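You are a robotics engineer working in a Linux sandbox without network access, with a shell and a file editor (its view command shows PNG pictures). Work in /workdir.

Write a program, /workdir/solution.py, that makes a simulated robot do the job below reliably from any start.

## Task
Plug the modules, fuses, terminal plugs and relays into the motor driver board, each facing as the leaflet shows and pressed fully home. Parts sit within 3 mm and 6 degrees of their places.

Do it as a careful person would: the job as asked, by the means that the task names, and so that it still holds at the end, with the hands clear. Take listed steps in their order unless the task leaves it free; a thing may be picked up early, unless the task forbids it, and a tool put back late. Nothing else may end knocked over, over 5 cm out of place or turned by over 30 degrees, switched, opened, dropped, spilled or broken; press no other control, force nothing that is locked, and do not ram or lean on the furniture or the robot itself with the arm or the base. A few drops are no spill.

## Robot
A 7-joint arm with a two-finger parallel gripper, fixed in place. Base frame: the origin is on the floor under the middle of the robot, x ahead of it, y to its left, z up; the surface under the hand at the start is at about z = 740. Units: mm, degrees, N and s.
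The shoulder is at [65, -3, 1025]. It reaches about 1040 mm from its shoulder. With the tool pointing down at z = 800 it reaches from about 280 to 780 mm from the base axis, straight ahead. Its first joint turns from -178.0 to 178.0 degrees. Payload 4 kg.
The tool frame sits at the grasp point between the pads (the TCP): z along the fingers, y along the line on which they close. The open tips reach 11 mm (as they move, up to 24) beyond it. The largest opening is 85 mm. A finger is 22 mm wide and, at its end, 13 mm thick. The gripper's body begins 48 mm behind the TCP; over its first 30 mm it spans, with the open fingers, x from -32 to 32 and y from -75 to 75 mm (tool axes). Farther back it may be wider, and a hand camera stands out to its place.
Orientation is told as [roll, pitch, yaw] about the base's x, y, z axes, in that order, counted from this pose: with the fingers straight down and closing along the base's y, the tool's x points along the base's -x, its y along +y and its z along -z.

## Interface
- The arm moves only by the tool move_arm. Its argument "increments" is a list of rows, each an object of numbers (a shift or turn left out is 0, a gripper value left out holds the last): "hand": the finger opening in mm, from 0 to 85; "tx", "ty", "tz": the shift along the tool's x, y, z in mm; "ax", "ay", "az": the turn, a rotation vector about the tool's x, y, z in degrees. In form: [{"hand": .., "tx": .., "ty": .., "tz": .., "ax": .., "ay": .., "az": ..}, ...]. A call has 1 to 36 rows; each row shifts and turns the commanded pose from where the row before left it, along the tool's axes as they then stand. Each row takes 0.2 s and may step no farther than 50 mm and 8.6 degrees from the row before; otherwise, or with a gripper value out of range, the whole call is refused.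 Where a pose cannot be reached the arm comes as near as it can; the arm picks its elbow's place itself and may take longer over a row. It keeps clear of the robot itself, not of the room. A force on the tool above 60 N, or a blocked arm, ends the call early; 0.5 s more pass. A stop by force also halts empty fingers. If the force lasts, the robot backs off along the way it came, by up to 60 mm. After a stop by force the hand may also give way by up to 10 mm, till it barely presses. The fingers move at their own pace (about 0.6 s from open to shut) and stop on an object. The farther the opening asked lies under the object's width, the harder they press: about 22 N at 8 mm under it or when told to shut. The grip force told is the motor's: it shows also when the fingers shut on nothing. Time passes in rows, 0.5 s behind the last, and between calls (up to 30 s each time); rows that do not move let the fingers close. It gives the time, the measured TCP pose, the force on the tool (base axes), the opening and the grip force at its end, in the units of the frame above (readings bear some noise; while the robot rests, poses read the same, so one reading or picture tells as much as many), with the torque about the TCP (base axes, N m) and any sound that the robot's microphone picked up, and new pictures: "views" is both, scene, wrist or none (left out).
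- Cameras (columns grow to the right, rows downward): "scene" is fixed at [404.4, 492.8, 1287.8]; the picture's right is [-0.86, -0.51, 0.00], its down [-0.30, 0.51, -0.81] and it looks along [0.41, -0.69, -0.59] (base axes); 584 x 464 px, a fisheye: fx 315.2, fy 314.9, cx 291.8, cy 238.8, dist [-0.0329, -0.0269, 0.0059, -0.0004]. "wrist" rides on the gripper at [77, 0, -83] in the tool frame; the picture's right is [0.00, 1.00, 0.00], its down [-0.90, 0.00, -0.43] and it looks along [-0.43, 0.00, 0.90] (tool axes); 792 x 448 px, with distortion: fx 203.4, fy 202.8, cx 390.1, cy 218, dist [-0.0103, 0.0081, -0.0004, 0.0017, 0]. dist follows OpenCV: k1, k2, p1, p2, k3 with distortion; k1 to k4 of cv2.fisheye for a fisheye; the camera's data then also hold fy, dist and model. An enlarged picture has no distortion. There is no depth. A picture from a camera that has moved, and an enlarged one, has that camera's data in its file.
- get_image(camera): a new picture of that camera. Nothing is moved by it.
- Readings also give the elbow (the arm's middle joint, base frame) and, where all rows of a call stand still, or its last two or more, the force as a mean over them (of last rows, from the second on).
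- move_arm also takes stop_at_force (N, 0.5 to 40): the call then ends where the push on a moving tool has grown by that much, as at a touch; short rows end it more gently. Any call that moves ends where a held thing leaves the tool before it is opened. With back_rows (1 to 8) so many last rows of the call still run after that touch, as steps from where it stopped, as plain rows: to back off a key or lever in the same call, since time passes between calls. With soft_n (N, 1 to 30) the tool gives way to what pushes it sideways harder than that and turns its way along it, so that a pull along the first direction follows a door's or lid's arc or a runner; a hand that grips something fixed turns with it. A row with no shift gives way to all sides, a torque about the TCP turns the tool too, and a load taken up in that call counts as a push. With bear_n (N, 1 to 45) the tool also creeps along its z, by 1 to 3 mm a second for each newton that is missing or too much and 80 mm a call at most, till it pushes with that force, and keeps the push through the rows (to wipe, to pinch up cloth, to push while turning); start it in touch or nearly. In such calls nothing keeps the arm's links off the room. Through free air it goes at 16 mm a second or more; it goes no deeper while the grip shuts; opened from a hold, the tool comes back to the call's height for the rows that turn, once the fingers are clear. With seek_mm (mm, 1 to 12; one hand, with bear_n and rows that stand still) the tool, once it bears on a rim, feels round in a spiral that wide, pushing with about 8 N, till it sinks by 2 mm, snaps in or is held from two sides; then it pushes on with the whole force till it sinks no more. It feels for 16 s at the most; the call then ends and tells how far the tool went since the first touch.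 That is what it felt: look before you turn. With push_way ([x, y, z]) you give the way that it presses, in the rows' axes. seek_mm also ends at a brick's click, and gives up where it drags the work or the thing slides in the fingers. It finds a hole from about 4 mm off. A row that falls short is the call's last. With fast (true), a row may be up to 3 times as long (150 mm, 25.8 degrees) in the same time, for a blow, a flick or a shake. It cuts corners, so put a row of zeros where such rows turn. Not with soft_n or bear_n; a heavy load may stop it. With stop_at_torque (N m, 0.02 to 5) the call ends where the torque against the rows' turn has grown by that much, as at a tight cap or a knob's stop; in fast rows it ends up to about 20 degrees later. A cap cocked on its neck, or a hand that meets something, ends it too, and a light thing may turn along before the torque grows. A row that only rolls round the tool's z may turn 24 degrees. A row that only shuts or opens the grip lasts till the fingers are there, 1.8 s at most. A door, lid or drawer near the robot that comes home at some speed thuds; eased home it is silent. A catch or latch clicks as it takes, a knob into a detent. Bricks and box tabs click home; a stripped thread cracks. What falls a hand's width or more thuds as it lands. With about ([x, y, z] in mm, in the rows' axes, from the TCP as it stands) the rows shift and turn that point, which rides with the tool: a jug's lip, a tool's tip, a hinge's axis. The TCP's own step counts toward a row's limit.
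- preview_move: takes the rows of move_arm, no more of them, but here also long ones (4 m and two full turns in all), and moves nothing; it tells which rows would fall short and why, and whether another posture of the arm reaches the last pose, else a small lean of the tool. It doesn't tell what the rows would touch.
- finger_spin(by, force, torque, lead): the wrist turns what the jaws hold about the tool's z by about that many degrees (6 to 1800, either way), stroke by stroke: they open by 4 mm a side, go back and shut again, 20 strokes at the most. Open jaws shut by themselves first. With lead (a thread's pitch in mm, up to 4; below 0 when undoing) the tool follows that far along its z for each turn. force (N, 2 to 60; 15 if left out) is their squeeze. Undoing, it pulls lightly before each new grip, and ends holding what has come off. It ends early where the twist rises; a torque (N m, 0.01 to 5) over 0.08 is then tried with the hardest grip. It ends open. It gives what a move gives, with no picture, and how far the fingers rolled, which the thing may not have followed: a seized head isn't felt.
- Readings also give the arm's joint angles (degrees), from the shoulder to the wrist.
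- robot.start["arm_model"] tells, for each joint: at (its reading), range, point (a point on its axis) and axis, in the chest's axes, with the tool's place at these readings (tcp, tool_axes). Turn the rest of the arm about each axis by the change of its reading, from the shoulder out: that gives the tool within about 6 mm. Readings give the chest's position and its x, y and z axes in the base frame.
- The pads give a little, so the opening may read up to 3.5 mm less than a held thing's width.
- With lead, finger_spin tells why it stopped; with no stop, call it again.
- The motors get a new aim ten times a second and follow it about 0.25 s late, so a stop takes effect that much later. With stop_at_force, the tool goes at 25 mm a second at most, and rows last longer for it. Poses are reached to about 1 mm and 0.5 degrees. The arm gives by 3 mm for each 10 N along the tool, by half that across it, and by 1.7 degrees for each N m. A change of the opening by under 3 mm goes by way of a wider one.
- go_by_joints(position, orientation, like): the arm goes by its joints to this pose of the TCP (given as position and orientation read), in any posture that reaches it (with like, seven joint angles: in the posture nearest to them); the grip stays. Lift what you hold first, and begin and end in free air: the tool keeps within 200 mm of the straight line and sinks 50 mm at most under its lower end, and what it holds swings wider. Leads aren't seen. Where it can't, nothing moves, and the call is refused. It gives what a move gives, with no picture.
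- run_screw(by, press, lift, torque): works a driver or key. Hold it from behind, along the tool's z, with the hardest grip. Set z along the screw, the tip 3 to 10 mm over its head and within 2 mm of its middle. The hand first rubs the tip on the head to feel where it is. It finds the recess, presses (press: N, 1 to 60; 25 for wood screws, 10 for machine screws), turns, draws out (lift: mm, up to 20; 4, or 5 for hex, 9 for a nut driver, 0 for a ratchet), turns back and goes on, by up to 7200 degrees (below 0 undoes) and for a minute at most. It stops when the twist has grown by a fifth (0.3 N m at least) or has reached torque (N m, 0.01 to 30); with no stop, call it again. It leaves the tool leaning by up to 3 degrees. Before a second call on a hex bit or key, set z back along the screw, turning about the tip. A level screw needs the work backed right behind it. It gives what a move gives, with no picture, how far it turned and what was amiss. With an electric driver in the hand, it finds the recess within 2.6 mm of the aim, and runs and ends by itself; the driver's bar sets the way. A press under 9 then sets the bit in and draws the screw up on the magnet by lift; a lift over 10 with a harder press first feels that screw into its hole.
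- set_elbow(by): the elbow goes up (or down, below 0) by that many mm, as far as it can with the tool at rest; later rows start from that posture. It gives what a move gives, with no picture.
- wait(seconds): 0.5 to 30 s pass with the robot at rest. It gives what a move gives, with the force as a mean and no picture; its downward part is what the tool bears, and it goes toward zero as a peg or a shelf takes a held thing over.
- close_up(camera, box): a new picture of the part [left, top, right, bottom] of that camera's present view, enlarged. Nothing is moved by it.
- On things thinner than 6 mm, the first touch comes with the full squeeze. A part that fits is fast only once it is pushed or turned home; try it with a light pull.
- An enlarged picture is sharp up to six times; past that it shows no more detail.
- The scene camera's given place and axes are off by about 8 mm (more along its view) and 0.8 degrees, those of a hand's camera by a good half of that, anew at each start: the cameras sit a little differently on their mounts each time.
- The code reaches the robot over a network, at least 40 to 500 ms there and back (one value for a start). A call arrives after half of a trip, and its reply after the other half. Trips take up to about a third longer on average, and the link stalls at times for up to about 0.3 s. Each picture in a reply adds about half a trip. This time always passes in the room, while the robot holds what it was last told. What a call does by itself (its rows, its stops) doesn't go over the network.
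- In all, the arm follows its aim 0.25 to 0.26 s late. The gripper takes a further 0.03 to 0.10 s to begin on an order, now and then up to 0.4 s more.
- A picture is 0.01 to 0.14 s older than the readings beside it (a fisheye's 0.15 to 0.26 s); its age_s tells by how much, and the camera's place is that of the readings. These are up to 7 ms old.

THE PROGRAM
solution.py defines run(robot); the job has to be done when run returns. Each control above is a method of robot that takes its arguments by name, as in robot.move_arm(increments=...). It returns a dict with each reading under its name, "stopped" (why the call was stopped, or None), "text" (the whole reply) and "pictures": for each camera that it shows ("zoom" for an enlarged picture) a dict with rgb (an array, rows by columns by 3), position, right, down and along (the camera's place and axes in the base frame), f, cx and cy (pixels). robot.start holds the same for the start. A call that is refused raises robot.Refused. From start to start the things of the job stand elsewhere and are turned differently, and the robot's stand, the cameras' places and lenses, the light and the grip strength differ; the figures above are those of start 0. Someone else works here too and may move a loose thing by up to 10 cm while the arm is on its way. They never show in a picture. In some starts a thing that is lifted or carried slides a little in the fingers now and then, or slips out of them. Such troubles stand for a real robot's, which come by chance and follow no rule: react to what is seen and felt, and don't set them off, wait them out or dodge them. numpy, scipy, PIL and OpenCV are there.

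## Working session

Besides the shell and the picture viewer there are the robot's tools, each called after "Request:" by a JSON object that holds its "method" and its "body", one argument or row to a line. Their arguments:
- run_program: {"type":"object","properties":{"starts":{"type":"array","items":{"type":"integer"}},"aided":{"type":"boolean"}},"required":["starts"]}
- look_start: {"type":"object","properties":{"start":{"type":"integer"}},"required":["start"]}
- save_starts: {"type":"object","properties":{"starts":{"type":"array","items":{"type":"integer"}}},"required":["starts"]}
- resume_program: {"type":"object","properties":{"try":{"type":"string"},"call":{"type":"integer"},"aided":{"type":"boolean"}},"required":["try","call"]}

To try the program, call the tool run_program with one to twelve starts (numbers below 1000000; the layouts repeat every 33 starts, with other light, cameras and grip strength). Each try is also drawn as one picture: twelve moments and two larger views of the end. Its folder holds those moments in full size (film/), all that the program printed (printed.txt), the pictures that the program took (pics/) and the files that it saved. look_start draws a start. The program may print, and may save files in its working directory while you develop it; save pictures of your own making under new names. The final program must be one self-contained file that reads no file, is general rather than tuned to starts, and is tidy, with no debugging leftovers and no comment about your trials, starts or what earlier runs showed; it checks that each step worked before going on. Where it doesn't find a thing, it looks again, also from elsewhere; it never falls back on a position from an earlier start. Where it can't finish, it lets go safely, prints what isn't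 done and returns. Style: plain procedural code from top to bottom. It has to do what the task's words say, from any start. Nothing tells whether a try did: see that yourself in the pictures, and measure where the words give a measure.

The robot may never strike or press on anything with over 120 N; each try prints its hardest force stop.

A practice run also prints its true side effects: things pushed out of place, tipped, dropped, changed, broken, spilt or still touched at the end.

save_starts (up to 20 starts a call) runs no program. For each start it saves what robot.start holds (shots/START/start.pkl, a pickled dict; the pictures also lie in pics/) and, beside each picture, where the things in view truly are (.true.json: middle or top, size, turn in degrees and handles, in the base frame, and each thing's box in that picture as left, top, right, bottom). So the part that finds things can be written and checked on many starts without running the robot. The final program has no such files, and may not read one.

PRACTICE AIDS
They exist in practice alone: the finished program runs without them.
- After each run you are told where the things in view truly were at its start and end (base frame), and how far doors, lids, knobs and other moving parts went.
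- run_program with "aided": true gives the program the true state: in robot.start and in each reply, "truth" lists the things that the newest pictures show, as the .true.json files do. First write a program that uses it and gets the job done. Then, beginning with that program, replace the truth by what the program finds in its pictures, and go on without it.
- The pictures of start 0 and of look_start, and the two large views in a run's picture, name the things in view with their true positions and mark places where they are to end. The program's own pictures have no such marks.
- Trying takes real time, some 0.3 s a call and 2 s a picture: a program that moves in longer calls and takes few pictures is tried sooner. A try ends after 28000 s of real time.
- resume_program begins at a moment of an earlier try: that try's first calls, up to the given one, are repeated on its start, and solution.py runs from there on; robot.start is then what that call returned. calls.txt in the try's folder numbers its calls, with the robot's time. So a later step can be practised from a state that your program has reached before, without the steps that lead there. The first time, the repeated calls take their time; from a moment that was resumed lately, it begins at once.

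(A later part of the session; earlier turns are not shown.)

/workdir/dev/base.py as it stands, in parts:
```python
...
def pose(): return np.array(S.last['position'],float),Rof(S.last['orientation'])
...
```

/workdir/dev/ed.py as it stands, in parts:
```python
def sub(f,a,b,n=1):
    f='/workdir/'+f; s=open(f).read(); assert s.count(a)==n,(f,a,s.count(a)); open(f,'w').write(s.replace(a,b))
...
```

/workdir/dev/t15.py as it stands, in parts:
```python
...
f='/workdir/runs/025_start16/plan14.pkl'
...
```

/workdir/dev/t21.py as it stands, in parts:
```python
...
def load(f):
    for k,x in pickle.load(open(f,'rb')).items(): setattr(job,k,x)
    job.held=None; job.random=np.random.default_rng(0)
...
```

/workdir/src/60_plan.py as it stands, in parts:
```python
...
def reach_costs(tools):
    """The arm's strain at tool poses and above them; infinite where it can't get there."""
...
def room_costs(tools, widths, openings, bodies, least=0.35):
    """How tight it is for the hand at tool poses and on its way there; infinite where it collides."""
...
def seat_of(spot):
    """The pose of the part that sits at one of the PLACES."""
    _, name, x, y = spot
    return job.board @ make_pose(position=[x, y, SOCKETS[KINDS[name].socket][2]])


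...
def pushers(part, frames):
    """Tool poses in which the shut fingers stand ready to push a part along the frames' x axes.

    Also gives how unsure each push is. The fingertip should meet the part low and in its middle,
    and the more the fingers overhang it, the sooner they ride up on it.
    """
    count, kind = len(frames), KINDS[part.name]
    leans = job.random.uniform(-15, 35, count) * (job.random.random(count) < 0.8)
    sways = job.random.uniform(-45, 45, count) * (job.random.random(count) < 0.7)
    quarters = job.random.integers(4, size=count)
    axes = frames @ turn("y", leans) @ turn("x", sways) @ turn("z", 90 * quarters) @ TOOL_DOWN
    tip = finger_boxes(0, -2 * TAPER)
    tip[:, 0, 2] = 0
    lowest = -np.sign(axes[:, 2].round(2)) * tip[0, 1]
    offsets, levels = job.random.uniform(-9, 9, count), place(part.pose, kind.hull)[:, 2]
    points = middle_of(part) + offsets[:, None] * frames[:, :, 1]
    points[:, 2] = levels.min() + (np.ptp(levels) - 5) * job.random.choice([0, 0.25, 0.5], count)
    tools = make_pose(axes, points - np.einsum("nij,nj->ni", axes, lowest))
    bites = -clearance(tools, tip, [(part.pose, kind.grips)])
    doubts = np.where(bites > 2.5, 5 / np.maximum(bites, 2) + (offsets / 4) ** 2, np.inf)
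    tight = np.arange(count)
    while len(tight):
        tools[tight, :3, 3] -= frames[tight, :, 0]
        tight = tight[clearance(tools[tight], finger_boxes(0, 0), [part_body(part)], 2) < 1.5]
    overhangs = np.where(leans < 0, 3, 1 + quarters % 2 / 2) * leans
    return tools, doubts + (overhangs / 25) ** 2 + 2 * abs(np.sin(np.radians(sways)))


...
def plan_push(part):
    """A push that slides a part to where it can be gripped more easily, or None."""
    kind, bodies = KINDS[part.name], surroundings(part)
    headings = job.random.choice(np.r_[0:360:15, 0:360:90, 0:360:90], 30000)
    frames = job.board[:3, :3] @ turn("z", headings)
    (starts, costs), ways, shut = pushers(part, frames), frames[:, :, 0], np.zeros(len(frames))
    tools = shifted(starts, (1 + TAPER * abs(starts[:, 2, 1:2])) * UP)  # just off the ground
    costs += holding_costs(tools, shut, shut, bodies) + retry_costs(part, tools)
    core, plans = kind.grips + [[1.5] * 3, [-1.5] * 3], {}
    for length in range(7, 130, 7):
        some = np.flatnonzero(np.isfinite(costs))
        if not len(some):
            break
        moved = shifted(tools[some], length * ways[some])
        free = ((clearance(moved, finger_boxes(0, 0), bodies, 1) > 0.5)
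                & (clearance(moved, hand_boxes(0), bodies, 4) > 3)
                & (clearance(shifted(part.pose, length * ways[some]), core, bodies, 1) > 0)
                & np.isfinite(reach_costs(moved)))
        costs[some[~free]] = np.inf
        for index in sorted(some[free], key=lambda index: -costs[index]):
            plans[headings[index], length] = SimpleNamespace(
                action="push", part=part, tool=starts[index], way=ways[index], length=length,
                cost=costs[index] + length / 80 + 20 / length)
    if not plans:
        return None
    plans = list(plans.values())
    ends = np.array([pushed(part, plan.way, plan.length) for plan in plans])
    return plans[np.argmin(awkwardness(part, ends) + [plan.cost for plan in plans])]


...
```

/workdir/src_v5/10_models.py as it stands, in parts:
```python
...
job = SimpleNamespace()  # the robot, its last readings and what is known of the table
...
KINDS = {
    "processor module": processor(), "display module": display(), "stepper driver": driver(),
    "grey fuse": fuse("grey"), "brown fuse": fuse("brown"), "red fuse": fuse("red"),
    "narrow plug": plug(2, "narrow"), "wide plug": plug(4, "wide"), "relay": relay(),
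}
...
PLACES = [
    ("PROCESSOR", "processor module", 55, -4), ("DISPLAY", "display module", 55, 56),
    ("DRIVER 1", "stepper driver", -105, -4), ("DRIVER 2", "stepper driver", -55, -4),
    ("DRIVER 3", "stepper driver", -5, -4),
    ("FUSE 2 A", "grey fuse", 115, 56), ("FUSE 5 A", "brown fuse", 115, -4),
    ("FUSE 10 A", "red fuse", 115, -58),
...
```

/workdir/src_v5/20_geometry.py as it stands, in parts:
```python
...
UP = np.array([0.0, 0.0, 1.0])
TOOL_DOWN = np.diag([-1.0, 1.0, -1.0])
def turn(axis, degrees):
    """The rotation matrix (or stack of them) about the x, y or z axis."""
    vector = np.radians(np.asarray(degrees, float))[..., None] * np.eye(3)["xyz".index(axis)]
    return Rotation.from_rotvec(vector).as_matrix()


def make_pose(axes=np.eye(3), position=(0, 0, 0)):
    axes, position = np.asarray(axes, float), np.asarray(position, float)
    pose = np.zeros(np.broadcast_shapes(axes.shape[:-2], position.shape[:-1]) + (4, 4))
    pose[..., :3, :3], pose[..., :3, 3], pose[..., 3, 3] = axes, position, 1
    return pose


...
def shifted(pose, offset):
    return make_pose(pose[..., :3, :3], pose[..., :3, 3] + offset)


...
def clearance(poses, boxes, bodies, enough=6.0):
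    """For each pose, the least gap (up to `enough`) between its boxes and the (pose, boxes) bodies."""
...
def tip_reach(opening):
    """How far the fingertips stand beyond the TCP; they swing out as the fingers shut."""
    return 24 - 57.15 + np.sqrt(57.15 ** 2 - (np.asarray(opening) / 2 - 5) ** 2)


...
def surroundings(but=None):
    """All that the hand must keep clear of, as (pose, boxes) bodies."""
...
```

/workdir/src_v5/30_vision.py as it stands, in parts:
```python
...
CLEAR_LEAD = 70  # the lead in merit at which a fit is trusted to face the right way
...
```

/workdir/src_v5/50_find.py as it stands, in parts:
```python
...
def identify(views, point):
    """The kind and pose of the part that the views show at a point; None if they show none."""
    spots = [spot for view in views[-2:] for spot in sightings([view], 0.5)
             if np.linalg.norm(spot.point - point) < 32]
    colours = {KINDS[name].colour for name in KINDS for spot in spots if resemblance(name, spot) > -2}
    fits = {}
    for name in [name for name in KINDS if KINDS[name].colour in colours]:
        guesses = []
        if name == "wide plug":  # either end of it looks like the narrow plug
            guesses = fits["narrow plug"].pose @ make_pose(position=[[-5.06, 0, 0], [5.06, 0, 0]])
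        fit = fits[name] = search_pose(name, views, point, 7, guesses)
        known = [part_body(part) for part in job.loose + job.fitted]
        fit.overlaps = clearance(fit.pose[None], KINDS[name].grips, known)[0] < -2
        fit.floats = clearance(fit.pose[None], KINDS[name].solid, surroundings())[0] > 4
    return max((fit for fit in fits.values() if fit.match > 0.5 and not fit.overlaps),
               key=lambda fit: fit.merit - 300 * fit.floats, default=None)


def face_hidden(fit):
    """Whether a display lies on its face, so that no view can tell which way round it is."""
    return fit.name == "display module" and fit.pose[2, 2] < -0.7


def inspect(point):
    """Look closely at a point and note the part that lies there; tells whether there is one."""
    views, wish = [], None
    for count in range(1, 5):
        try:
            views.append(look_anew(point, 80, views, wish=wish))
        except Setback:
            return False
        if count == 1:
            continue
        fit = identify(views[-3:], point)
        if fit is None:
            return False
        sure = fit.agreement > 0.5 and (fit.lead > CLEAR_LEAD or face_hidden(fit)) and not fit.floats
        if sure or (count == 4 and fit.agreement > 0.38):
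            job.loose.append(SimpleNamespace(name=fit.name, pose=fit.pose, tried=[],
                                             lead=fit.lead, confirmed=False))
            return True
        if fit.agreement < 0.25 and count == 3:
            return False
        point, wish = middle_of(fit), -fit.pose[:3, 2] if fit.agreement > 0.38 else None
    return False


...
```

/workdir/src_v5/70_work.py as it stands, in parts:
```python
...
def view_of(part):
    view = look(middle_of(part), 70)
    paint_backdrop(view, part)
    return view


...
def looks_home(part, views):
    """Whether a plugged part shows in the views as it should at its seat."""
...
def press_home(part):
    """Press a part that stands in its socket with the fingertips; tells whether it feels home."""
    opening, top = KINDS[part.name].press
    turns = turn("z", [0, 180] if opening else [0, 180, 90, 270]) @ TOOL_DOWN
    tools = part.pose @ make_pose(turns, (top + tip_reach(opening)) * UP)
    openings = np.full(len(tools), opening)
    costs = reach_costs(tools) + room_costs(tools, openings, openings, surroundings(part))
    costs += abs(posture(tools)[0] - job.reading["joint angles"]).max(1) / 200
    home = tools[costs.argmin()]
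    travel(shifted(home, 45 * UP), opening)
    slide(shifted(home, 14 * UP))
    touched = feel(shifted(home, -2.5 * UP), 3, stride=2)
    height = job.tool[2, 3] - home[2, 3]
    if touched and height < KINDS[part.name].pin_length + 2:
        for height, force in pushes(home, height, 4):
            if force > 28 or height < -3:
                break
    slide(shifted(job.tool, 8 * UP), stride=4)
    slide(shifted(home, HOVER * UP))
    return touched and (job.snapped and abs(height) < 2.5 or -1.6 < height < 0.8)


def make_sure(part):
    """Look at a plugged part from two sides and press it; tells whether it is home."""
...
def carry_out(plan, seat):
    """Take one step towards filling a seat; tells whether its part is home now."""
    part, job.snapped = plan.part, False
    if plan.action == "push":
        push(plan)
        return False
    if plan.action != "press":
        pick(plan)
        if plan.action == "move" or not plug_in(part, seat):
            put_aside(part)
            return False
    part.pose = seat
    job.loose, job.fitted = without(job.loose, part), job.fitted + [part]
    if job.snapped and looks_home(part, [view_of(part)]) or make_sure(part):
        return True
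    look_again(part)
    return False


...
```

```bash
cd /workdir; cp -r src src_v6; cat dev/ed.py; cat dev/t16.py; cat dev/lib.py; cat dev/trace.py; cat dev/fin.py; cat dev/summ.sh
```

```text
def sub(f,a,b,n=1):
    f='/workdir/'+f; s=open(f).read(); assert s.count(a)==n,(f,a,s.count(a)); open(f,'w').write(s.replace(a,b))
def cut(f,a,b,new):
    f='/workdir/'+f; s=open(f).read(); i=s.index(a); j=s.index(b,i) if b else len(s); open(f,'w').write(s[:i]+new+s[j:])
from lib import *
import lib
f='/workdir/runs/025_start16/plan14.pkl'
for k,x in pickle.load(open(f,'rb')).items(): setattr(job,k,x)
job.held=None
p=[p for p in job.loose if p.name=='grey fuse'][0]; p.tried=[]
job.random=np.random.default_rng(0)
aw=lib.awkwardness
def spy(part,poses):
    r=aw(part,poses); pass
    plans=sys._getframe(1).f_locals['plans']
    for q,a in zip(plans,r): print(q.way[:2],q.length,'%.1f %.1f'%(q.cost,a),q.tool[2,:3])
    return r
lib.awkwardness=spy
plan_push(p)
import glob,sys,json,pickle,time
sys.path.insert(0,'/workdir/dev')
for _f in sorted(glob.glob('/workdir/src/*.py')):
    exec(compile(open(_f).read(),_f,'exec'),globals())
from mont import mont
np.set_printoptions(precision=2,suppress=True,linewidth=200)
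def truth(s): return json.load(open(f'/workdir/shots/{s}/pics/000_scene.true.json'))['things']
def overlay(view,name,pose,up=2,size=None,col=(255,255,0),im=None):
    kind=KINDS[name]; pts,_,_=edge_points(kind.boxes,0.25)
    o=place(inverse(pose),view.camera[:3,3]); d=pts-o
    ok=np.concatenate([(1-np.minimum(cast(kind.boxes,o,q)[0],1))*np.linalg.norm(q,axis=1)<.15 for q in np.array_split(d,len(d)//2000+1)])
    if im is None: im=cv2.resize((255*(np.clip(view.rgb[:,:,::-1],0,255)/255.)**.7).astype(np.uint8),None,fx=up,fy=up,interpolation=cv2.INTER_CUBIC)
    q=((project(view,place(pose,pts[ok]))+.5)*up-.5).round().astype(int); k=(q>=0).all(1)&(q<im.shape[1::-1]).all(1); im[q[k,1],q[k,0]]=col
    if size:
        m=(q.min(0)+q.max(0))//2; im=cv2.getRectSubPix(im,size,(float(m[0]),float(m[1])))
    return im
def loadv(f,cal=True):
    v=pickle.load(open(f,'rb')); v.rgb=v.rgb.astype(np.float32); v.backdrop=None
    if cal: v.camera=mounted(v.told,job.mount_error)
    return v
def loadjob(d):
    for k,v in pickle.load(open(d+'/job.pkl','rb')).items(): setattr(job,k,v)
    job.random=np.random.default_rng(0); job.shoulder=np.array([60.,0,1025]); job.loose=[]; job.fitted=[]; job.held=None; job.toppled=Counter(); job.reading={'opening':85,'joint angles':[0,30,0,90,0,60,0]}
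def kname(n): return next(k for k in KINDS if all(w in n for w in k.split()))
def bgr(v): return np.clip(v.rgb[:,:,::-1],0,255).astype(np.uint8).copy()
def loadstate(run,n):
    """view n of a traced run, with the job as it was then"""
    v=pickle.load(open(f'/workdir/runs/{run}/v{n:03d}.pkl','rb')); v.rgb=v.rgb.astype(np.float32); v.backdrop=None
    for k,x in v.job.items(): setattr(job,k,x)
    job.random=np.random.default_rng(0); return v


import pickle, time, traceback, copy
np.set_printoptions(precision=2,suppress=True,linewidth=200)
DEV=SimpleNamespace(n=0,depth=0,last=None,calls=0,pics=0,steps=None,truth=None,t0=time.time(),limit=3300)
def LOG(*a):
    with open('log.txt','a') as f: print('%6.1f'%job.reading['time'],' '*DEV.depth,*a,file=f)
def state():
    return {k:v for k,v in vars(job).items() if k not in('robot','reading','random')}|{'reading':{k:v for k,v in job.reading.items() if k not in('pictures','arm_model','truth')}}
def savev(name,view):
    v=SimpleNamespace(**{k:x for k,x in vars(view).items() if k not in('backdrop','blockers','rgb')}); v.rgb=view.rgb.round().clip(0,255).astype(np.uint8); v.job=state(); v.truth=DEV.truth
    pickle.dump(v,open(name+'.pkl','wb'))
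def dump(name): pickle.dump(state(),open(name+'.pkl','wb'))
def desc(p): return '%s %s tilt %.0f yaw %.0f'%(p.name,middle_of(p).round(1),np.degrees(np.arccos(np.clip(p.pose[2,2],-1,1))),np.degrees(np.arctan2(p.pose[1,0],p.pose[0,0])))
def terr(p):
    if not DEV.truth: return ''
    T=DEV.truth['things'] if isinstance(DEV.truth,dict) else DEV.truth
    T=[t for t in T if all(w in t['name'] for w in p.name.split())]
    if not T: return ' T?'
    m=middle_of(p); t=min(T,key=lambda t:np.linalg.norm(m-t['centre']))
    return ' TRUE d%s tilt %+.0f yaw %+.0f'%((m-t['centre']).round(1),np.degrees(np.arccos(np.clip(p.pose[2,2],-1,1)))-t['tilt'],(np.degrees(np.arctan2(p.pose[1,0],p.pose[0,0]))-t['yaw']+(90 if KINDS[p.name].symmetric else 180))%(180 if KINDS[p.name].symmetric else 360)-(90 if KINDS[p.name].symmetric else 180))
class Spy:
    def __init__(s,r): s.r=r
    def __getattr__(s,k): return getattr(s.r,k)
    def close_up(s,**k):
        if time.time()-DEV.t0>DEV.limit: raise RuntimeError('dev time limit')
        r=s.r.close_up(**k); DEV.truth=r.get('truth'); return r
def wrap(name,before=None,after=None):
    f=globals()[name]
    def g(*a,**k):
        if before: 
            t=before(*a,**k)
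            if t is not None: LOG(name,t)
        DEV.depth+=1
        try: r=f(*a,**k)
        except Setback as e:
            DEV.depth-=1
            if not getattr(e,'logged',0): LOG(name,'SETBACK',e,('short %d'%DEV.short) if name=='travel' else ''); e.logged=1
            raise
        DEV.depth-=1
        if after:
            t=after(r,*a,**k)
            if t is not None: LOG(name,'->',t)
        return r
    globals()[name]=g
def _look(r,*a,**k):
    DEV.n+=1; r.n=DEV.n; savev('v%03d'%DEV.n,r); DEV.last=r
wrap('look',None,_look)
def _note(r,reply):
    st=str(reply.get('stopped') or ''); h=reply.get('heard')
    if (h and h!='snap') or (st and 'as much as was asked' not in st): return 'HEARD %s STOPPED %s F %s open %s'%(h,st[:90],reply['ft_force'],reply['opening'])
wrap('note',None,_note)
def _fe(r,*a,**k): DEV.fe=r
wrap('fit_edges',None,_fe)
def _rf(r,*a): DEV.rf=getattr(DEV,'rf',[])[-3:]+[r]
wrap('rate_fits',None,_rf)
def _fl(r,*a): DEV.fl=r
wrap('facing_lead',None,_fl)
wrap('calibrate',None,lambda r,*a:'%s board %s'%(r,job.board[:3,3]))
wrap('set_up',None,lambda r:dump('job') or 'table %.2f leaflet %s'%(job.table,job.leaflet[:3,3]))
wrap('search_pose',None,lambda r,n,v,*a:'%s v%s agree %.2f match %.2f lead %.0f merit %.0f'%(desc(r),[x.n for x in v],r.agreement,r.match,r.lead,r.merit))
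wrap('inspect',None,lambda r,p:'FOUND '+desc(job.loose[-1])+' lead %.0f'%job.loose[-1].lead+terr(job.loose[-1]) if r else 'NOTHING at %s'%p.round())
wrap('follow_up',None,lambda r,*a:'missing %s'%dict(missing()))
wrap('search_for',lambda *a:a); wrap('survey',lambda *a:a)
wrap('fill',lambda s,n:'=== %s'%s[0],lambda r,s,n:None if r else 'FAILED')
def _plan(b,p,*a):
    DEV.calls+=1; dump('plan%02d'%DEV.calls)
    if b is None: return '#%d NONE '%DEV.calls+desc(p)
    if b.action=='push': return '#%d %s cost %.1f PUSH %s L%d lean %.0f up %s'%(DEV.calls,desc(p),b.cost,b.way,b.length,lean_of(b.tool),b.tool[2,:3])
    return '#%d %s cost %.1f %s w%.0f o%.0f lean %.0f/%.0f tried %d'%(DEV.calls,desc(p),b.cost,'' if b.action=='plug' else 'ASIDE',b.width,b.opening,lean_of(b.tool),lean_of(inverse(p.pose)@b.tool),len(p.tried))
wrap('plan_grip',None,_plan); wrap('plan_push',None,_plan); wrap('pushed',None,lambda r,p,w,l:None if isinstance(l,int) else 'length %.1f expect %s yaw %.0f'%(l,place(r,KINDS[p.name].middle),np.degrees(np.arctan2(r[1,0],r[0,0]))))
wrap('shift_seen',None,lambda r,p:'%s v%d agree %.2f'%(r,DEV.n,DEV.fe[1]))
wrap('edge_to',None,lambda r,g,*a:'err %s Fz %.1f'%((job.tool[:3,3]-g[:3,3]).round(1),job.reading['ft_force'][2]))
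def _mg0(p): DEV.g=p.first_grip
def _mg(r,p):
    m=KINDS[p.name].middle; d=difference(DEV.g,p.grip,m); return '%s v%d agree %.2f match %.1f lead %.0f r%s t%s open %.1f %s'%(p.name,DEV.n,r.agreement,r.match,r.lead,np.degrees(d[:3]).round(0),d[3:].round(1),job.reading['opening'],'' if p.first_grip is DEV.g else 'SLID')+terr(p)
wrap('measure_grip',_mg0,_mg)
_pushes=pushes
def pushes(*a):
    DEV.steps=[]
    for h,f in _pushes(*a):
        DEV.steps.append('%.1f:%.0f'%(h,f)); yield h,f
wrap('push_in',None,lambda r,home,*a:'%s snap %s off %s | %s'%(r,job.snapped,(job.tool-home)[:3,3].round(1),' '.join(DEV.steps)))
def _fs(r,*a): DEV.short=getattr(DEV,'short',0)+r
wrap('falls_short',None,_fs)
def _tr0(*a): DEV.short=0
def _tr(r,*a):
    j=np.array(job.reading['joint angles'])
    if abs(j[4])>80 or abs(j[2])>60 or abs(j[6])>170 or DEV.short: return 'JOINTS %s model %s previews refused %d'%(j.round(),posture(job.tool[None])[0][0].round(),DEV.short)
wrap('unwind',lambda:'UNWIND %s'%job.reading['joint angles'],lambda r:'%s %s'%(job.reading['joint angles'],job.reading['stopped']))
wrap('travel',_tr0,_tr); wrap('pick'); wrap('plug_in',None,lambda r,*a:None if r else 'FALSE'); wrap('put_aside',None,lambda r,p:desc(p))
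def _lh0(p,v): DEV.rf=[]; DEV.fl=np.nan
def _lh(r,p,v):
    f=DEV.rf[0][0]; return '%s %s v%s agree %.2f match %.1f lead %.0f d %s ang %.1f'%('ok' if r else 'DOUBT',p.name,[x.n for x in v],f.agreement,f.match,DEV.fl,(f.pose-p.pose)[:3,3].round(1),apart(f.pose,p.pose)[1])
wrap('looks_home',_lh0,_lh)
def _ph0(p): DEV.steps=[]
wrap('press_home',_ph0,lambda r,p:'%s %s snap %s | %s'%(r,p.name,job.snapped,' '.join(DEV.steps))); wrap('get_free',lambda:''); wrap('make_sure',None,lambda r,p:r); wrap('review',lambda:'')
_run=run
def run(robot):
    t0=time.process_time(); DEV.t0=time.time()
    try: _run(Spy(robot))
    except Exception: LOG(traceback.format_exc()); print('CRASH')
    LOG('END cpu %.0f pics %d todo %s'%(time.process_time()-t0,DEV.n,[s[0] for s in job.todo])); dump('end')
"""final true state of every part relative to its seat (aided runs)"""
from lib import *
for d in sorted(sum([glob.glob('/workdir/runs/%s_*'%r) for r in sys.argv[1].split(',')],[])):
    vs=sorted(glob.glob(d+'/v*.pkl'))[-6:]; seen={}
    for f in vs:
        v=pickle.load(open(f,'rb'))
        T=v.truth['things'] if isinstance(v.truth,dict) else v.truth
        for t in T or []:
            if 'leaf' not in t['name']: seen[t['name'],tuple(t['centre'])]=t
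    job.board=v.job['board']; out=[]
    for s in PLACES:
        m=place(seat_of(s),KINDS[s[1]].middle); t=min(seen.values(),key=lambda t:np.linalg.norm(m-t['centre']))
        e=t['centre']-m; yaw=(t['yaw']+180)%180-90
        if t['tilt']>1 or abs(yaw)>1.5 or np.linalg.norm(e)>1.3: out.append('%s d%s tilt %s yaw %+.0f'%(s[0],e.round(1),t['tilt'],yaw))
    print(d.split('/')[-1],'; '.join(out))
print(t)
#!/bin/bash
# usage: summ.sh runprefix
for d in /workdir/runs/$1*; do echo "##### $(basename $d) plans $(grep -c 'plan_' $d/log.txt)"; awk '/=== /{sec=$0; sub(/.*=== /,"",sec)} /SETBACK|NOTHING|NONE|FALSE|DOUBT|FAILED|UNWIND|HEARD|press_home|push_in -> False|snap False|plan_push|search_for|survey \([1-9]|END|Traceback|Error|shift_seen -> None|make_sure -> False|missing \{.+\}/{l=$0; gsub(/  +/," ",l); k=l; sub(/^ *[0-9.]+/,"",k); if(k==prev){n++} else {if(n)print "   (x" n+1 ")"; n=0; print "[" sec "]" substr(l,1,170)}; prev=k}' $d/log.txt; done
```

```bash
cd /workdir; cat src/30_vision*
```

```text
# ---------------------------------------------------------------------------------------------
# Pictures, and fitting models to them
# ---------------------------------------------------------------------------------------------

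PALETTE = np.array(list(COLOURS.values()), np.float32)
CLEAR_LEAD = 70  # the lead in merit at which a fit is trusted to face the right way
NEAR_REACHES, FAR_REACHES = (10, 7, 5, 3, 3), (26, 18, 12, 7, 5, 3, 3)  # pixels to search for edges


def mounted(camera, error):
    """A camera pose corrected by the error of its mount (rotation vector, shift)."""
    return camera @ make_pose(Rotation.from_rotvec(error[:3]).as_matrix(), error[3:])


def camera_pose(picture):
    axes = np.array([picture["right"], picture["down"], picture["along"]]).T
    return make_pose(Rotation.from_matrix(axes).as_matrix(), picture["position"])


def make_view(picture):
    """A picture with its camera's pose, freed of the steady offset between that and the TCP's."""
    told = camera_pose(picture)
    job.offsets.append(told[:3, 3] - place(job.tool, CAMERA_PLACE))
    told = shifted(told, -np.mean(job.offsets, axis=0))
    return SimpleNamespace(
        rgb=cv2.GaussianBlur(np.asarray(picture["rgb"], np.float32), (0, 0), 0.6),
        told=told, camera=mounted(told, job.mount_error), focal=float(picture["f"]),
        centre=np.array([picture["cx"], picture["cy"]], float),
        tool=job.tool, opening=job.reading["opening"], backdrop=None)


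def look(point, span):
    """An enlarged picture of the hand camera round a point, `span` mm high."""
    lens = job.lens
    x, y, depth = place(inverse(job.tool @ job.mount), np.asarray(point, float))
    zoom = np.clip(lens.size[1] * depth / (lens.focal * span), 1, 6)
    half = lens.size / (2 * zoom)
    middle = np.clip(lens.centre + lens.focal * np.array([x, y]) / depth, half, lens.size - half)
    frame = [int(round(value)) for value in np.r_[middle - half, middle + half]]
    reply = job.robot.close_up(camera="wrist", box=frame)
    return make_view(reply["pictures"]["zoom"])


def project(view, points, camera=None):
    camera = view.camera if camera is None else camera
    local = (points - camera[:3, 3]) @ camera[:3, :3]
    return local[..., :2] / np.maximum(local[..., 2:], 1) * view.focal + view.centre


def pixel_rays(view, pixels):
    """Rays through pixels, each as long as one unit of depth."""
    local = np.c_[(pixels - view.centre) / view.focal, np.ones(len(pixels))]
    return local @ view.camera[:3, :3].T


def on_level(view, pixels, height):
    rays, eye = pixel_rays(view, pixels), view.camera[:3, 3]
    return eye + rays * (height - eye[2]) / np.minimum(rays[:, 2:], -1e-3)


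def pixels_per_mm(view, point):
    return view.focal / max(place(inverse(view.camera), point)[2], 20)


def inside(view, pixels, margin=0):
    size = np.array(view.rgb.shape[1::-1])
    return ((pixels >= margin) & (pixels <= size - 1 - margin)).all(-1)


def tones(rgb):
    """Brightness, red - green and blue - green, in log units relative to the table top."""
    logs = np.log((rgb + 8) / (job.table_colour + 8)).astype(np.float32)
    return logs.mean(-1), logs[..., 0] - logs[..., 1], logs[..., 2] - logs[..., 1]


def likeness(tone, colour):
    """The log likelihood of tones under a colour (or an array of colours), floored at zero."""
    model_ = np.moveaxis(PALETTE[np.minimum(colour, ANY_COLOUR - 1)], -1, 0)
    bright = tone[0] - model_[0]
    distance = ((bright / model_[3]) ** 2
                + ((tone[1] - model_[1] - model_[6] * bright) / model_[4]) ** 2
                + ((tone[2] - model_[2] - model_[7] * bright) / model_[5]) ** 2)
    density = 4 / (model_[3] * model_[4] * model_[5]) * (1 + distance / 6) ** -4.5
    return np.log1p(density)


def paint_backdrop(view, but=None):
    """Note for each pixel the colour expected there without the part `but`."""
    view.backdrop = np.full(view.rgb.shape[:2], COLOUR["table"], np.uint8)
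    shapes = []
    if job.leaflet is not None:
        shapes.append((np.vstack([place(pose, corners(boxes[0]))
                                  for pose, boxes in leaflet_bodies()]), ANY_COLOUR))
    if job.board is not None:
        shapes += zip(place(job.board, corners(FIXTURE.boxes)), FIXTURE.colours)
    others = [part for part in job.loose + job.fitted if part is not but]
    for part in others:
        shapes += [(points, ANY_COLOUR) for points in place(part.pose, corners(part_body(part)[1]))]
    fingers = finger_boxes(view.opening, view.opening)
    links = fingers + [[-4, -4, -22], [4, 4, -32]]
    shapes += [(points, ANY_COLOUR) for points in place(view.tool, corners(np.r_[fingers, links]))]
    for points, colour in shapes:
        if place(inverse(view.camera), points)[:, 2].max() > 20:
            outline = cv2.convexHull(np.clip(project(view, points), -3e4, 3e4).astype(np.int32))
            cv2.fillConvexPoly(view.backdrop, outline, int(colour))
    view.blockers = [part_body(part) for part in others] + [(view.tool, fingers)]
    if job.board is not None:
        view.blockers.append((job.board, FIXTURE.boxes))


def evidence(view, colours, slack, shrink=1):
    """For each colour a map of how much better it explains the pixels than the backdrop does.

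    The backdrop may be off by `slack` pixels; the maps are smaller by the factor `shrink`.
    """
    size = (view.rgb.shape[1] // shrink, view.rgb.shape[0] // shrink)
    rgb = view.rgb[:size[1] * shrink, :size[0] * shrink]
    tone = tones(cv2.resize(rgb, size, interpolation=cv2.INTER_AREA))
    backdrop = view.backdrop[shrink // 2::shrink, shrink // 2::shrink][:size[1], :size[0]]
    kernel = np.ones((2 * int(round(slack / shrink)) + 1,) * 2, np.uint8)
    expected, shaded = np.zeros((2,) + backdrop.shape, np.float32)
    for colour in np.unique(backdrop[backdrop != ANY_COLOUR]):
        where = cv2.dilate((backdrop == colour).astype(np.uint8), kernel) > 0
        bright, *hue = (values[where] for values in tone)
        expected[where] = np.maximum(expected[where], likeness([bright, *hue], colour))
        lit = np.maximum(bright, PALETTE[colour, 0])
        shaded[where] = np.maximum(shaded[where], likeness([lit, *hue], colour))
    maps = {}
    for colour in colours:
        own = likeness(tone, colour)
        most = np.clip(own - shaded, 0, 2.2) + 0.8  # what may be a shadow counts for little
        maps[colour] = np.clip(own - expected, -3, most) * (backdrop != ANY_COLOUR)
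    return maps


@lru_cache(maxsize=None)
def silhouettes(name):
    """What a kind of part shows to each of many directions: sample points, colours and area."""
    kind, count, samples = KINDS[name], 500, 200
    heights = 1 - (2 * np.arange(count) + 1) / count
    angles = np.arange(count) * np.pi * (3 - np.sqrt(5))
    directions = np.c_[np.c_[np.cos(angles), np.sin(angles)] * np.sqrt(1 - heights ** 2)[:, None],
                       heights]
    lattice = (np.arange(700)[:, None] * np.array([0.7548777, 0.5698403]) + 0.5) % 1
    hull = corners(kind.boxes).reshape(-1, 3)
    points, colours, areas = [], [], []
    for direction in directions:
        across = unit(np.eye(3)[0] - direction[0] * direction)
        plane = np.array([across, np.cross(direction, across)])
        low, span = (hull @ plane.T).min(0), np.ptp(hull @ plane.T, axis=0)
        origins = (low + lattice * span) @ plane + 100 * direction
        distance, piece, _ = cast(kind.boxes, origins, np.tile(-direction, (len(origins), 1)))
        hits = np.flatnonzero(piece >= 0)
        areas.append(span.prod() * len(hits) / len(origins))
        hits = np.resize(hits, samples)
        points.append(origins[hits] - distance[hits, None] * direction)
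        colours.append(kind.colours[piece[hits]])
    return directions, np.array(points, np.float32), np.array(colours), np.array(areas)


def rough_scorer(name, views, point, slack=0.0):
    """A function that scores many poses of a part by the colours within `slack` mm of their own."""
    kind = KINDS[name]
    directions, points, colours, areas = silhouettes(name)
    shades, layers = np.unique(colours, return_inverse=True)
    layers = layers.reshape(colours.shape)
    body = edge_points(kind.grips, 9)[0]
    prepared = []
    for view in views:
        scale = pixels_per_mm(view, point)
        shrink = max(1, int(scale / 2.2))
        maps = evidence(view, shades, 0.8 * scale, shrink)
        kernel = np.ones((2 * int(round(slack * scale / shrink)) + 1,) * 2, np.uint8)
        stack = np.array([np.pad(cv2.GaussianBlur(cv2.dilate(maps[shade], kernel), (0, 0),
                                                  (0.45 + slack / 2) * scale / shrink), 1)
                          for shade in shades])
        lens = np.diag([view.focal / shrink, view.focal / shrink, 1])
        lens[:2, 2] = (view.centre + 0.5) / shrink + 1
        prepared.append((view.camera[:3, 3], lens @ inverse(view.camera)[:3], stack))

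    def score(poses):
        middles = poses[:, :3, :3] @ kind.middle + poses[:, :3, 3]
        total = np.zeros(len(poses))
        for eye, projection, stack in prepared:
            side = (np.einsum("pji,pj->pi", poses[:, :3, :3], eye - middles) @ directions.T).argmax(1)
            matrix = (projection @ poses).astype(np.float32)
            image = matrix[:, :, :3] @ np.swapaxes(points[side], 1, 2) + matrix[:, :, 3:]
            columns = np.clip(image[:, 0] / image[:, 2], 0, stack.shape[2] - 1).astype(int)
            rows = np.clip(image[:, 1] / image[:, 2], 0, stack.shape[1] - 1).astype(int)
            total += stack[layers[side], rows, columns].mean(1) * areas[side]
        lowest = np.minimum((poses[:, 2, :3] @ kind.hull.T).min(1) + poses[:, 2, 3] - job.table,
                            above_ground(place_many(poses, body)).min(1))
        return total / len(views) + 40 * np.minimum(lowest + 1.5, 0)

    return score


def climb(score, poses, pivot, stages, freedom=np.eye(6)):
    """Improve poses by random steps; a stage is (poses kept, rounds, turn, shift).

    The columns of `freedom` are the twists that the steps are made of.
    """
    values = score(poses)
    for keep, rounds, angle, shift in stages:
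        order = np.argsort(-values)[:keep]
        poses, values = poses[order], values[order]
        rows, tries = np.arange(len(poses)), 8
        for _ in range(rounds):
            steps = job.random.normal(size=(len(poses) * tries, 6))
            steps *= np.repeat([np.radians(angle), shift], 3)
            steps *= job.random.uniform(0.2, 1, (len(steps), 1))
            trials = twisted(np.repeat(poses, tries, axis=0), pivot, steps @ freedom.T)
            scores = score(trials)
            best = rows * tries + scores.reshape(-1, tries).argmax(1)
            better = scores[best] > values
            poses[better], values[better] = trials[best[better]], scores[best[better]]
    order = np.argsort(-values)
    return poses[order], values[order]


def edge_points(boxes, spacing):
    """Points along the longer edges of boxes, with each one's box and the direction of its edge."""
    points, owners, directions = [], [], []
    for owner, (low, high) in enumerate(boxes):
        for axis in np.flatnonzero(high - low > 1.5):
            length = high[axis] - low[axis] - 1
            count = max(1, int(length / spacing))
            values = [[a, b] if b - a > 0.1 else [b] for a, b in zip(low, high)]
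            values[axis] = low[axis] + 0.5 + length * (np.arange(count) + 0.5) / count
            for point in itertools.product(*values):
                points.append(point)
                owners.append(owner)
                directions.append(np.eye(3)[axis])
    return np.array(points), np.array(owners), np.array(directions)


@lru_cache(maxsize=None)
def part_edges(name):
    kind = KINDS[name]
    sharp = np.flatnonzero(np.isfinite(kind.radii))
    points, owners, along = edge_points(kind.boxes[sharp], 1.4 if name == "relay" else 1.0)
    return points, sharp[owners], along


def image_normals(view, points, along):
    """The pixels of edge points, and the normals of the edges in the picture."""
    pixels = project(view, points)
    tangents = unit(project(view, points + 0.1 * along) - pixels)
    return pixels, np.c_[tangents[:, 1], -tangents[:, 0]]


def profiles(image, pixels, normals, reach):
    """The image's values on short lines across edges."""
    steps = np.arange(-reach, reach + 1)[None, :, None]
    total = 0
    for aside in (-1.5, 0, 1.5):
        starts = pixels + aside * np.c_[-normals[:, 1], normals[:, 0]]
        grid = (starts[:, None] + steps * normals[:, None]).astype(np.float32)
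        total = total + cv2.remap(image, grid[..., 0], grid[..., 1], cv2.INTER_LINEAR,
                                  borderMode=cv2.BORDER_REPLICATE)
    return total / 3


def best_peaks(signal, merit):
    """For each row, the peak of `signal` with most merit: its offset from the middle, and that merit."""
    peaks = (signal[:, 1:-1] >= signal[:, :-2]) & (signal[:, 1:-1] >= signal[:, 2:])
    merit = peaks * merit[:, 1:-1]
    rows, index = np.arange(len(signal)), merit.argmax(1) + 1
    before, at, after = signal[rows, index - 1], signal[rows, index], signal[rows, index + 1]
    fraction = np.clip(0.5 * (before - after) / np.minimum(before - 2 * at + after, -1e-6), -1, 1)
    return index + fraction - (signal.shape[1] - 1) / 2, merit.max(1)


def find_edges(name, pose, view, reach):
    """Match a part's visible edges in a view: their points, normals, pixel offsets and weights."""
    kind = KINDS[name]
    local, owners, along = part_edges(name)
    eye = view.camera[:3, 3]
    origin = place(inverse(pose), eye)
    rays = local - origin
    ranges = np.linalg.norm(rays, axis=1)
    crosswise = np.cross(unit(rays), along)
    seen = (1 - np.minimum(cast(kind.boxes, origin, rays)[0], 1)) * ranges < 0.15
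    seen &= np.linalg.norm(crosswise, axis=1) > 0.25
    seen &= inside(view, project(view, place(pose, local)), reach + 5)
    seen[seen] = ~hidden(view.blockers, eye, place(pose, local[seen]))
    points, owners, crosswise = place(pose, local[seen]), owners[seen], unit(crosswise[seen])
    pixels, normals = image_normals(view, points, along[seen] @ pose[:3, :3].T)
    pieces, faces, colours = [], [], []
    for side in (-1, 1):
        rays = pixel_rays(view, pixels + 1.2 * side * normals) @ pose[:3, :3]
        _, piece, face = cast(kind.boxes, origin, rays)
        behind = lookup(view.backdrop, pixels + 4 * side * normals)
        pieces.append(piece)
        faces.append(face)
        colours.append(np.where(piece >= 0, kind.colours[piece], behind))
    outline = (pieces[0] < 0) != (pieces[1] < 0)
    crease = (faces[0] != faces[1]) & (kind.radii[owners] < 0.3) & (pieces[0] >= 0)
    keep = outline | crease | (colours[0] != colours[1])
    if not keep.any():
        return points[keep], normals[keep], np.zeros(0), np.zeros(0)
    lines = profiles(view.rgb, pixels[keep], normals[keep], reach + 3)
    slope = np.linalg.norm(lines[:, 4:-2] - lines[:, 2:-4], axis=2)
    contrast = np.linalg.norm(np.log((lines[:, 4:-2] + 15) / (lines[:, 2:-4] + 15)), axis=2)
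    tone = tones(lines)
    first, second = (np.where(colour[keep, None] == ANY_COLOUR, 2.5,
                              likeness(tone, colour[keep, None])) for colour in colours)
    first_better = np.clip(first - second, -2, 2)
    step = (first_better[:, :-6] + first_better[:, 1:-5]
            - first_better[:, 5:-1] - first_better[:, 6:])
    nearness = np.exp(-0.5 * (np.arange(-reach, reach + 1) / (0.7 * reach)) ** 2)
    offsets, merit = best_peaks(slope, np.minimum(contrast, 0.4) * nearness / (1 + np.exp(-step / 2)))
    rounded = (kind.radii[owners] * (abs(crosswise).sum(1) - 1) * view.focal / ranges[seen]
               * ((pieces[0] == owners).astype(int) - (pieces[1] == owners)))
    weights = np.clip((merit - 0.02) / 0.1, 0, 1)
    return points[keep], normals[keep], offsets + rounded[keep], weights


def fit_edges(name, pose, views, reaches=NEAR_REACHES, prior=None):
    """Refine a pose on the edges in the views; also gives the share of the edges that agree.

    A prior is a pose and the stiffness (6 x 6) with which the fit is drawn towards it.
    """
    middle = KINDS[name].middle
    anchor, stiffness = prior or (pose, np.diag([10.0] * 3 + [0.05] * 3))
    agreement = 0.0
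    for reach in reaches:
        rows, offsets, weights = [], [], []
        for view in views:
            points, normals, offset, weight = find_edges(name, pose, view, reach)
            local = place(inverse(view.camera), points)
            gradient = np.c_[normals, -(normals * local[:, :2]).sum(1) / local[:, 2]]
            gradient = (gradient * view.focal / local[:, 2:]) @ view.camera[:3, :3].T
            rows.append(np.c_[np.cross(points - place(pose, middle), gradient), gradient])
            offsets.append(offset)
            weights.append(weight)
        rows, offsets, weights = np.vstack(rows), np.concatenate(offsets), np.concatenate(weights)
        if len(rows) < 10:
            return pose, 0.0
        pull, twist = difference(pose, anchor, middle), np.zeros(6)
        for tolerance in np.geomspace(reach / 2, max(0.7, reach / 5), 5):
            trust = 0.2 * weights / (1 + ((offsets - rows @ twist) / tolerance) ** 2)
            twist = np.linalg.solve(rows.T @ (rows * trust[:, None]) + stiffness,
                                    rows.T @ (trust * offsets) + stiffness @ pull)
        pose = twisted(pose, middle, twist)
        agreement = np.mean((abs(offsets - rows @ twist) < 1.2) & (weights > 0.1))
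    return pose, agreement


def fine_scores(name, poses, views, doubt=3.0):
    """For each pose, the colour evidence summed over the area that it shows, and that area.

    A wrong colour counts against a pose up to `doubt`, but not on faces seen at a glance: they mirror.
    """
    kind = KINDS[name]
    scores, areas = np.zeros(len(poses)), np.zeros(len(poses))
    for view in views:
        scale = pixels_per_mm(view, place(poses[0], kind.middle))
        maps = evidence(view, np.unique(kind.colours), 0.6 * scale)
        eye, stride = view.camera[:3, 3], max(1, int(scale * 0.45))
        for index, pose in enumerate(poses):
            outline = project(view, place(pose, corners(kind.boxes).reshape(-1, 3)))
            low, high = (np.clip(bound, 0, np.array(view.rgb.shape[1::-1]) - 1).astype(int)
                         for bound in (outline.min(0), outline.max(0)))
            low -= low % stride
            pixels = np.mgrid[low[0]:high[0] + 1:stride, low[1]:high[1] + 1:stride].reshape(2, -1).T
            rays = pixel_rays(view, pixels)
            own_rays = rays @ pose[:3, :3]
            depth, piece, face = cast(kind.boxes, place(inverse(pose), eye), own_rays)
            cosines = abs(unit(own_rays)[np.arange(len(rays)), face])
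            floors = -doubt * np.clip((cosines - 0.3) / 0.2, 0, 1)
            shown = piece >= 0
            shown[shown] = ~hidden(view.blockers, eye, eye + rays[shown] * depth[shown, None])
            cell = (stride / scale) ** 2 / len(views)
            for colour, values in maps.items():
                mine = shown & (kind.colours[piece] == colour)
                scores[index] += np.maximum(lookup(values, pixels[mine]), floors[mine]).sum() * cell
            areas[index] += shown.sum() * cell
    return scores, areas


def edge_support(name, pose, view):
    """The length of the picture's edges that a pose explains, less a share of those that it misses."""
    points, normals, offsets, weights = find_edges(name, pose, view, 3)
    agree = (abs(offsets) < 1.2) & (weights > 0.1)
    pixels = (project(view, points) + offsets[:, None] * normals)[agree]
    cell = 1.4 * pixels_per_mm(view, pose[:3, 3])
    crowding = np.maximum(1 - np.linalg.norm(pixels[:, None] - pixels, axis=2) / cell, 0).sum(1)
    return 1.4 * ((0.5 + weights[agree] / 2) / crowding).sum() - 0.3 * (~agree).sum()


def distinct(name, poses, count):
    """The first `count` poses that differ from one another."""
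    kind, chosen = KINDS[name], []
    for pose in poses:
        gaps = [apart(twin, other, kind.middle) for twin in twins(name, pose) for other in chosen]
        if all(distance > 4 or angle > 20 for distance, angle in gaps):
            chosen.append(pose)
        if len(chosen) == count:
            break
    return chosen


def dots_shown(pose, views):
    """From 1 if a display's dots are where this pose has them to -1 if they are opposite."""
    contrasts = [0.0]
    for view in views:
        eye = view.camera[:3, 3]
        points = place(pose, np.r_[DIGITS + DOT, DIGITS - DOT, DIGITS, DIGITS + [0, 3.3, 0]])
        pixels = project(view, points)
        seen = (inside(view, pixels, 2) & ~hidden(view.blockers, eye, points)).reshape(4, -1).all(0)
        if seen.any() and unit(eye - pose[:3, 3]) @ pose[:3, 2] > 0.3:
            dot, opposite, bar, gap = lookup(view.rgb, pixels).mean(1).reshape(4, -1)[:, seen].mean(1)
            if bar > 1.15 * gap + 4:
                contrasts.append(np.clip((dot - opposite) / (bar - gap), -1, 1))
    return max(contrasts) + min(contrasts)


def rate_fits(name, fits, views):
    """The (pose, agreement) fits with how well their colours match and their merits, best first."""
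    scores, areas = fine_scores(name, [pose for pose, _ in fits], views)
    rated = []
    for (pose, agreement), score, area in zip(fits, scores, areas):
        merit = score + 0.5 * areas.max() * agreement
        if name == "display module":
            merit += 250 * dots_shown(pose, views)
        rated.append(SimpleNamespace(name=name, pose=pose, agreement=agreement, merit=merit,
                                     match=score / max(area, 1)))
    return sorted(rated, key=lambda fit: -fit.merit)


def half_turned(name, pose):
    """The poses in which a part has about the same outline, but faces the other way."""
    kind = KINDS[name]
    pivots = [kind.middle, kind.grips[0].mean(0)] + [DIGITS.mean(0)] * (name == "display module")
    return [pose @ make_pose(turn("z", 180), 2 * pivot * [1, 1, 0])
            for pivot in np.unique(np.round(pivots, 1) * [1, 1, 0], axis=0)]


def facing_lead(fit, views):
    """How much more merit a fit has than the same part facing the other way."""
    if KINDS[fit.name].symmetric:
        return CLEAR_LEAD
    rivals = [fit_edges(fit.name, pose, views) for pose in half_turned(fit.name, fit.pose)]
    rated = rate_fits(fit.name, [(fit.pose, fit.agreement)] + rivals, views)
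    own = next(other.merit for other in rated if other.pose is fit.pose)
    return own - max(other.merit for other in rated if other.pose is not fit.pose)


def best_fit(name, poses, views):
    """Refine candidate poses and give the best, with its lead over those that differ from it."""
    fits = [fit_edges(name, pose, views) for pose in poses]
    fits += [fit_edges(name, pose, views, FAR_REACHES) for pose, agreement in fits[:3]
             if agreement < 0.6]
    if not KINDS[name].symmetric:
        fits += [fit_edges(name, pose, views)
                 for pose in half_turned(name, rate_fits(name, fits, views)[0].pose)]
    best, *others = rate_fits(name, fits, views)
    rivals = [fit.merit for fit in others if len(distinct(name, [best.pose, fit.pose], 2)) > 1]
    best.lead = best.merit - max(rivals, default=-1e3)
    return best


def settle(fit, views):
    """Lay a fitted part flat on its support, if it nearly is and the views bear that out."""
    kind = KINDS[fit.name]
    down, _ = rests(fit.name)[rest_of(fit.name, fit.pose)]
    pose = levelled(fit.pose, kind.middle, down)
    gap = above_ground(place(pose, edge_points(kind.solid, 2)[0])).min()
    if apart(pose, fit.pose)[1] < 25 and abs(gap) < 2.5:
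        pose = shifted(pose, -gap * UP)
        stiffness = np.diag([1e6, 1e6, 10, 0.05, 0.05, 300])
        pose, agreement = fit_edges(fit.name, pose, views, (7, 5, 3, 3), (pose, stiffness))
        if agreement > 0.85 * fit.agreement:
            fit.pose, fit.agreement = pose, agreement
    return fit


def search_pose(name, views, point, spread, guesses=()):
    """The best pose of a part that lies in any way within about `spread` mm of a point."""
    middle = KINDS[name].middle
    quarter_turns = Rotation.create_group("O").as_matrix()
    level = turn("z", job.random.uniform(0, 360, 2400)) @ np.tile(quarter_turns, (100, 1, 1))
    axes = np.r_[level, Rotation.from_quat(job.random.normal(size=(2400, 4))).as_matrix()]
    points = point + job.random.normal(size=(len(axes), 3)) * spread * np.array([1, 1, 0.6])
    poses, _ = climb(rough_scorer(name, views, point, 1.0), make_pose(axes, points - axes @ middle),
                     middle, [(300, 2, 14, 4), (150, 3, 10, 3)])
    score = rough_scorer(name, views, point)
    poses, _ = climb(score, poses, middle, [(120, 3, 10, 2), (40, 8, 6, 1.2)])
    seeds = np.array(distinct(name, poses, 2))
    flips = make_pose(quarter_turns, middle - quarter_turns @ middle)
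    poses, _ = climb(score, np.r_[poses[:10], (seeds[:, None] @ flips).reshape(-1, 4, 4)], middle,
                     [(58, 6, 6, 2), (30, 10, 4, 0.9), (20, 10, 2, 0.4)])
    return settle(best_fit(name, [*guesses, *distinct(name, poses, 5)], views), views)
```

```bash
cd /workdir; export OMP_NUM_THREADS=1; cat > /tmp/e1.py <<'E'
import sys; sys.path.insert(0,'/workdir/dev')
from ed import *
sub('src/70_work.py',"    if job.snapped and looks_home(part, [view_of(part)]) or make_sure(part):\n","    if job.snapped and looks_home(part, [view_of(part)]) and press_home(part) or make_sure(part):\n")
sub('src/70_work.py',"if force > 28 or height < -3:","if force > 23 or height < -3:")
sub('src/50_find.py','''        fit.floats = clearance(fit.pose[None], KINDS[name].solid, surroundings())[0] > 4
''','''        floats = clearance(fit.pose[None], KINDS[name].solid, surroundings())[0] > 4
        sunk = clearance(fit.pose[None], KINDS[name].grips, surroundings()[:2])[0] < -2.5
        fit.unlikely = floats or sunk
''')
sub('src/50_find.py',"fit.merit - 300 * fit.floats","fit.merit - 300 * fit.unlikely")
sub('src/50_find.py',"""        sure = fit.agreement > 0.5 and (fit.lead > CLEAR_LEAD or face_hidden(fit)) and not fit.floats
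        if sure or (count == 4 and fit.agreement > 0.38):
""","""        sure = fit.agreement > 0.5 and (fit.lead > CLEAR_LEAD or face_hidden(fit))
        if (sure and not fit.unlikely) or (count == 4 and fit.agreement > 0.38):
""")
sub('src/60_plan.py',"job.random.uniform(-15, 35, count)","job.random.triangular(-20, 10, 65, count)")
sub('src/60_plan.py',"job.random.uniform(-45, 45, count)","job.random.uniform(-55, 55, count)")
sub('src/60_plan.py','''        moved = shifted(tools[some], length * ways[some])
''','''        moved, slid = (shifted(pose, length * ways[some]) for pose in (tools[some], part.pose))
''')
sub('src/60_plan.py','''                & (clearance(shifted(part.pose, length * ways[some]), core, bodies, 1) > 0)
                & np.isfinite(reach_costs(moved)))
        costs[some[~free]] = np.inf
''','''                & (clearance(slid, core, bodies, 1) > 0) & np.isfinite(reach_costs(moved)))
        costs[some] += np.where(free, 4.0 * (clearance(slid, kind.solid, bodies, 1) < snag), np.inf)
''')
sub('src/60_plan.py','''    core, plans = kind.grips + [[1.5] * 3, [-1.5] * 3], {}
''','''    core, plans = kind.grips + [[1.5] * 3, [-1.5] * 3], {}
    snag = min(clearance(part.pose[None], kind.solid, bodies)[0], 0) - 1  # where its pins catch
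''')
E
python3 /tmp/e1.py; cat dev/t15.py; cat > dev/t22.py <<'E'
# press poses for all places with all neighbours present
from lib import *
for k,x in pickle.load(open('/workdir/runs/029_start8/end.pkl','rb')).items(): setattr(job,k,x)
job.random=np.random.default_rng(0)
for bx,by in ((565,-25),(565,175),(615,-25),(615,175),(590,75)):
    job.board=job.board.copy(); job.board[:2,3]=bx,by
    job.leaflet=None
    job.loose=[]; job.fitted=[SimpleNamespace(name=s[1],pose=seat_of(s)) for s in PLACES]
    out=[]
    for part in job.fitted:
        opening, top = KINDS[part.name].press
        turns = turn("z", [0, 180] if opening else [0, 180, 90, 270]) @ TOOL_DOWN
        tools = part.pose @ make_pose(turns, (top + tip_reach(opening)) * UP)
        openings = np.full(len(tools), opening)
        costs = reach_costs(tools) + room_costs(tools, openings, openings, surroundings(part))
        out.append('%.1f(%d)'%(costs.min(),np.isfinite(costs).sum()))
    print(bx,by,' '.join(out))
E
ls runs | tail -20; cd dev; python3 t22.py
```

```text
from lib import *
f='/workdir/runs/025_start16/plan14.pkl'
for k,x in pickle.load(open(f,'rb')).items(): setattr(job,k,x)
job.held=None
p=[p for p in job.loose if p.name=='grey fuse'][0]; p.tried=[]
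for seed in range(3):
    job.random=np.random.default_rng(seed)
    q=plan_push(p); print(q.way,q.length,q.cost,q.tool[2,:3])
    F=make_pose(np.c_[q.way,np.cross(UP,q.way),UP],np.r_[middle_of(p)[:2],job.table])
    t=q.tool
    print(' tip corners',place(inverse(F)@t,corners(np.array(box(0,0,22,16,24,24))))[::2].round(1).tolist())
    print(' fuse',place(inverse(F)@p.pose,corners(KINDS[p.name].grips[0])).round(1).tolist())
025_start11
025_start16
025_start17
025_start19
026_start12
026_start16
026_start17
026_start4
027_start13
027_start6
028_start1
028_start16
028_start3
028_start4
029_start12
029_start6
029_start7
029_start8
030_start17
030_start8
565 -25 0.0(2) 0.0(4) 0.0(4) 0.0(4) 0.0(4) 0.0(4) 0.0(4) 0.0(4) 0.0(4) 0.0(4) 0.0(4) 0.0(4) 0.0(4) 0.0(4) 0.0(4)
565 175 0.0(2) 0.0(4) 0.0(4) 0.0(4) 0.0(4) 0.0(4) 0.0(4) 0.0(4) 0.0(4) 0.0(4) 0.0(4) 0.0(4) 0.0(4) 0.0(4) 0.0(4)
615 -25 0.0(2) 0.0(4) 0.0(4) 0.0(4) 0.0(4) 0.0(4) 0.0(4) 0.0(4) 0.0(4) 0.0(4) 0.0(4) 0.0(4) 0.0(4) 0.0(4) 0.0(4)
615 175 0.0(2) 0.0(4) 0.0(4) 0.0(4) 0.0(4) 0.0(4) 0.0(4) 0.0(4) 0.0(4) 0.0(4) 0.0(4) 0.0(4) 0.0(4) 0.0(4) 0.0(4)
590 75 0.0(2) 0.0(4) 0.0(4) 0.0(4) 0.0(4) 0.0(4) 0.0(4) 0.0(4) 0.0(4) 0.0(4) 0.0(4) 0.0(4) 0.0(4) 0.0(4) 0.0(4)
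```

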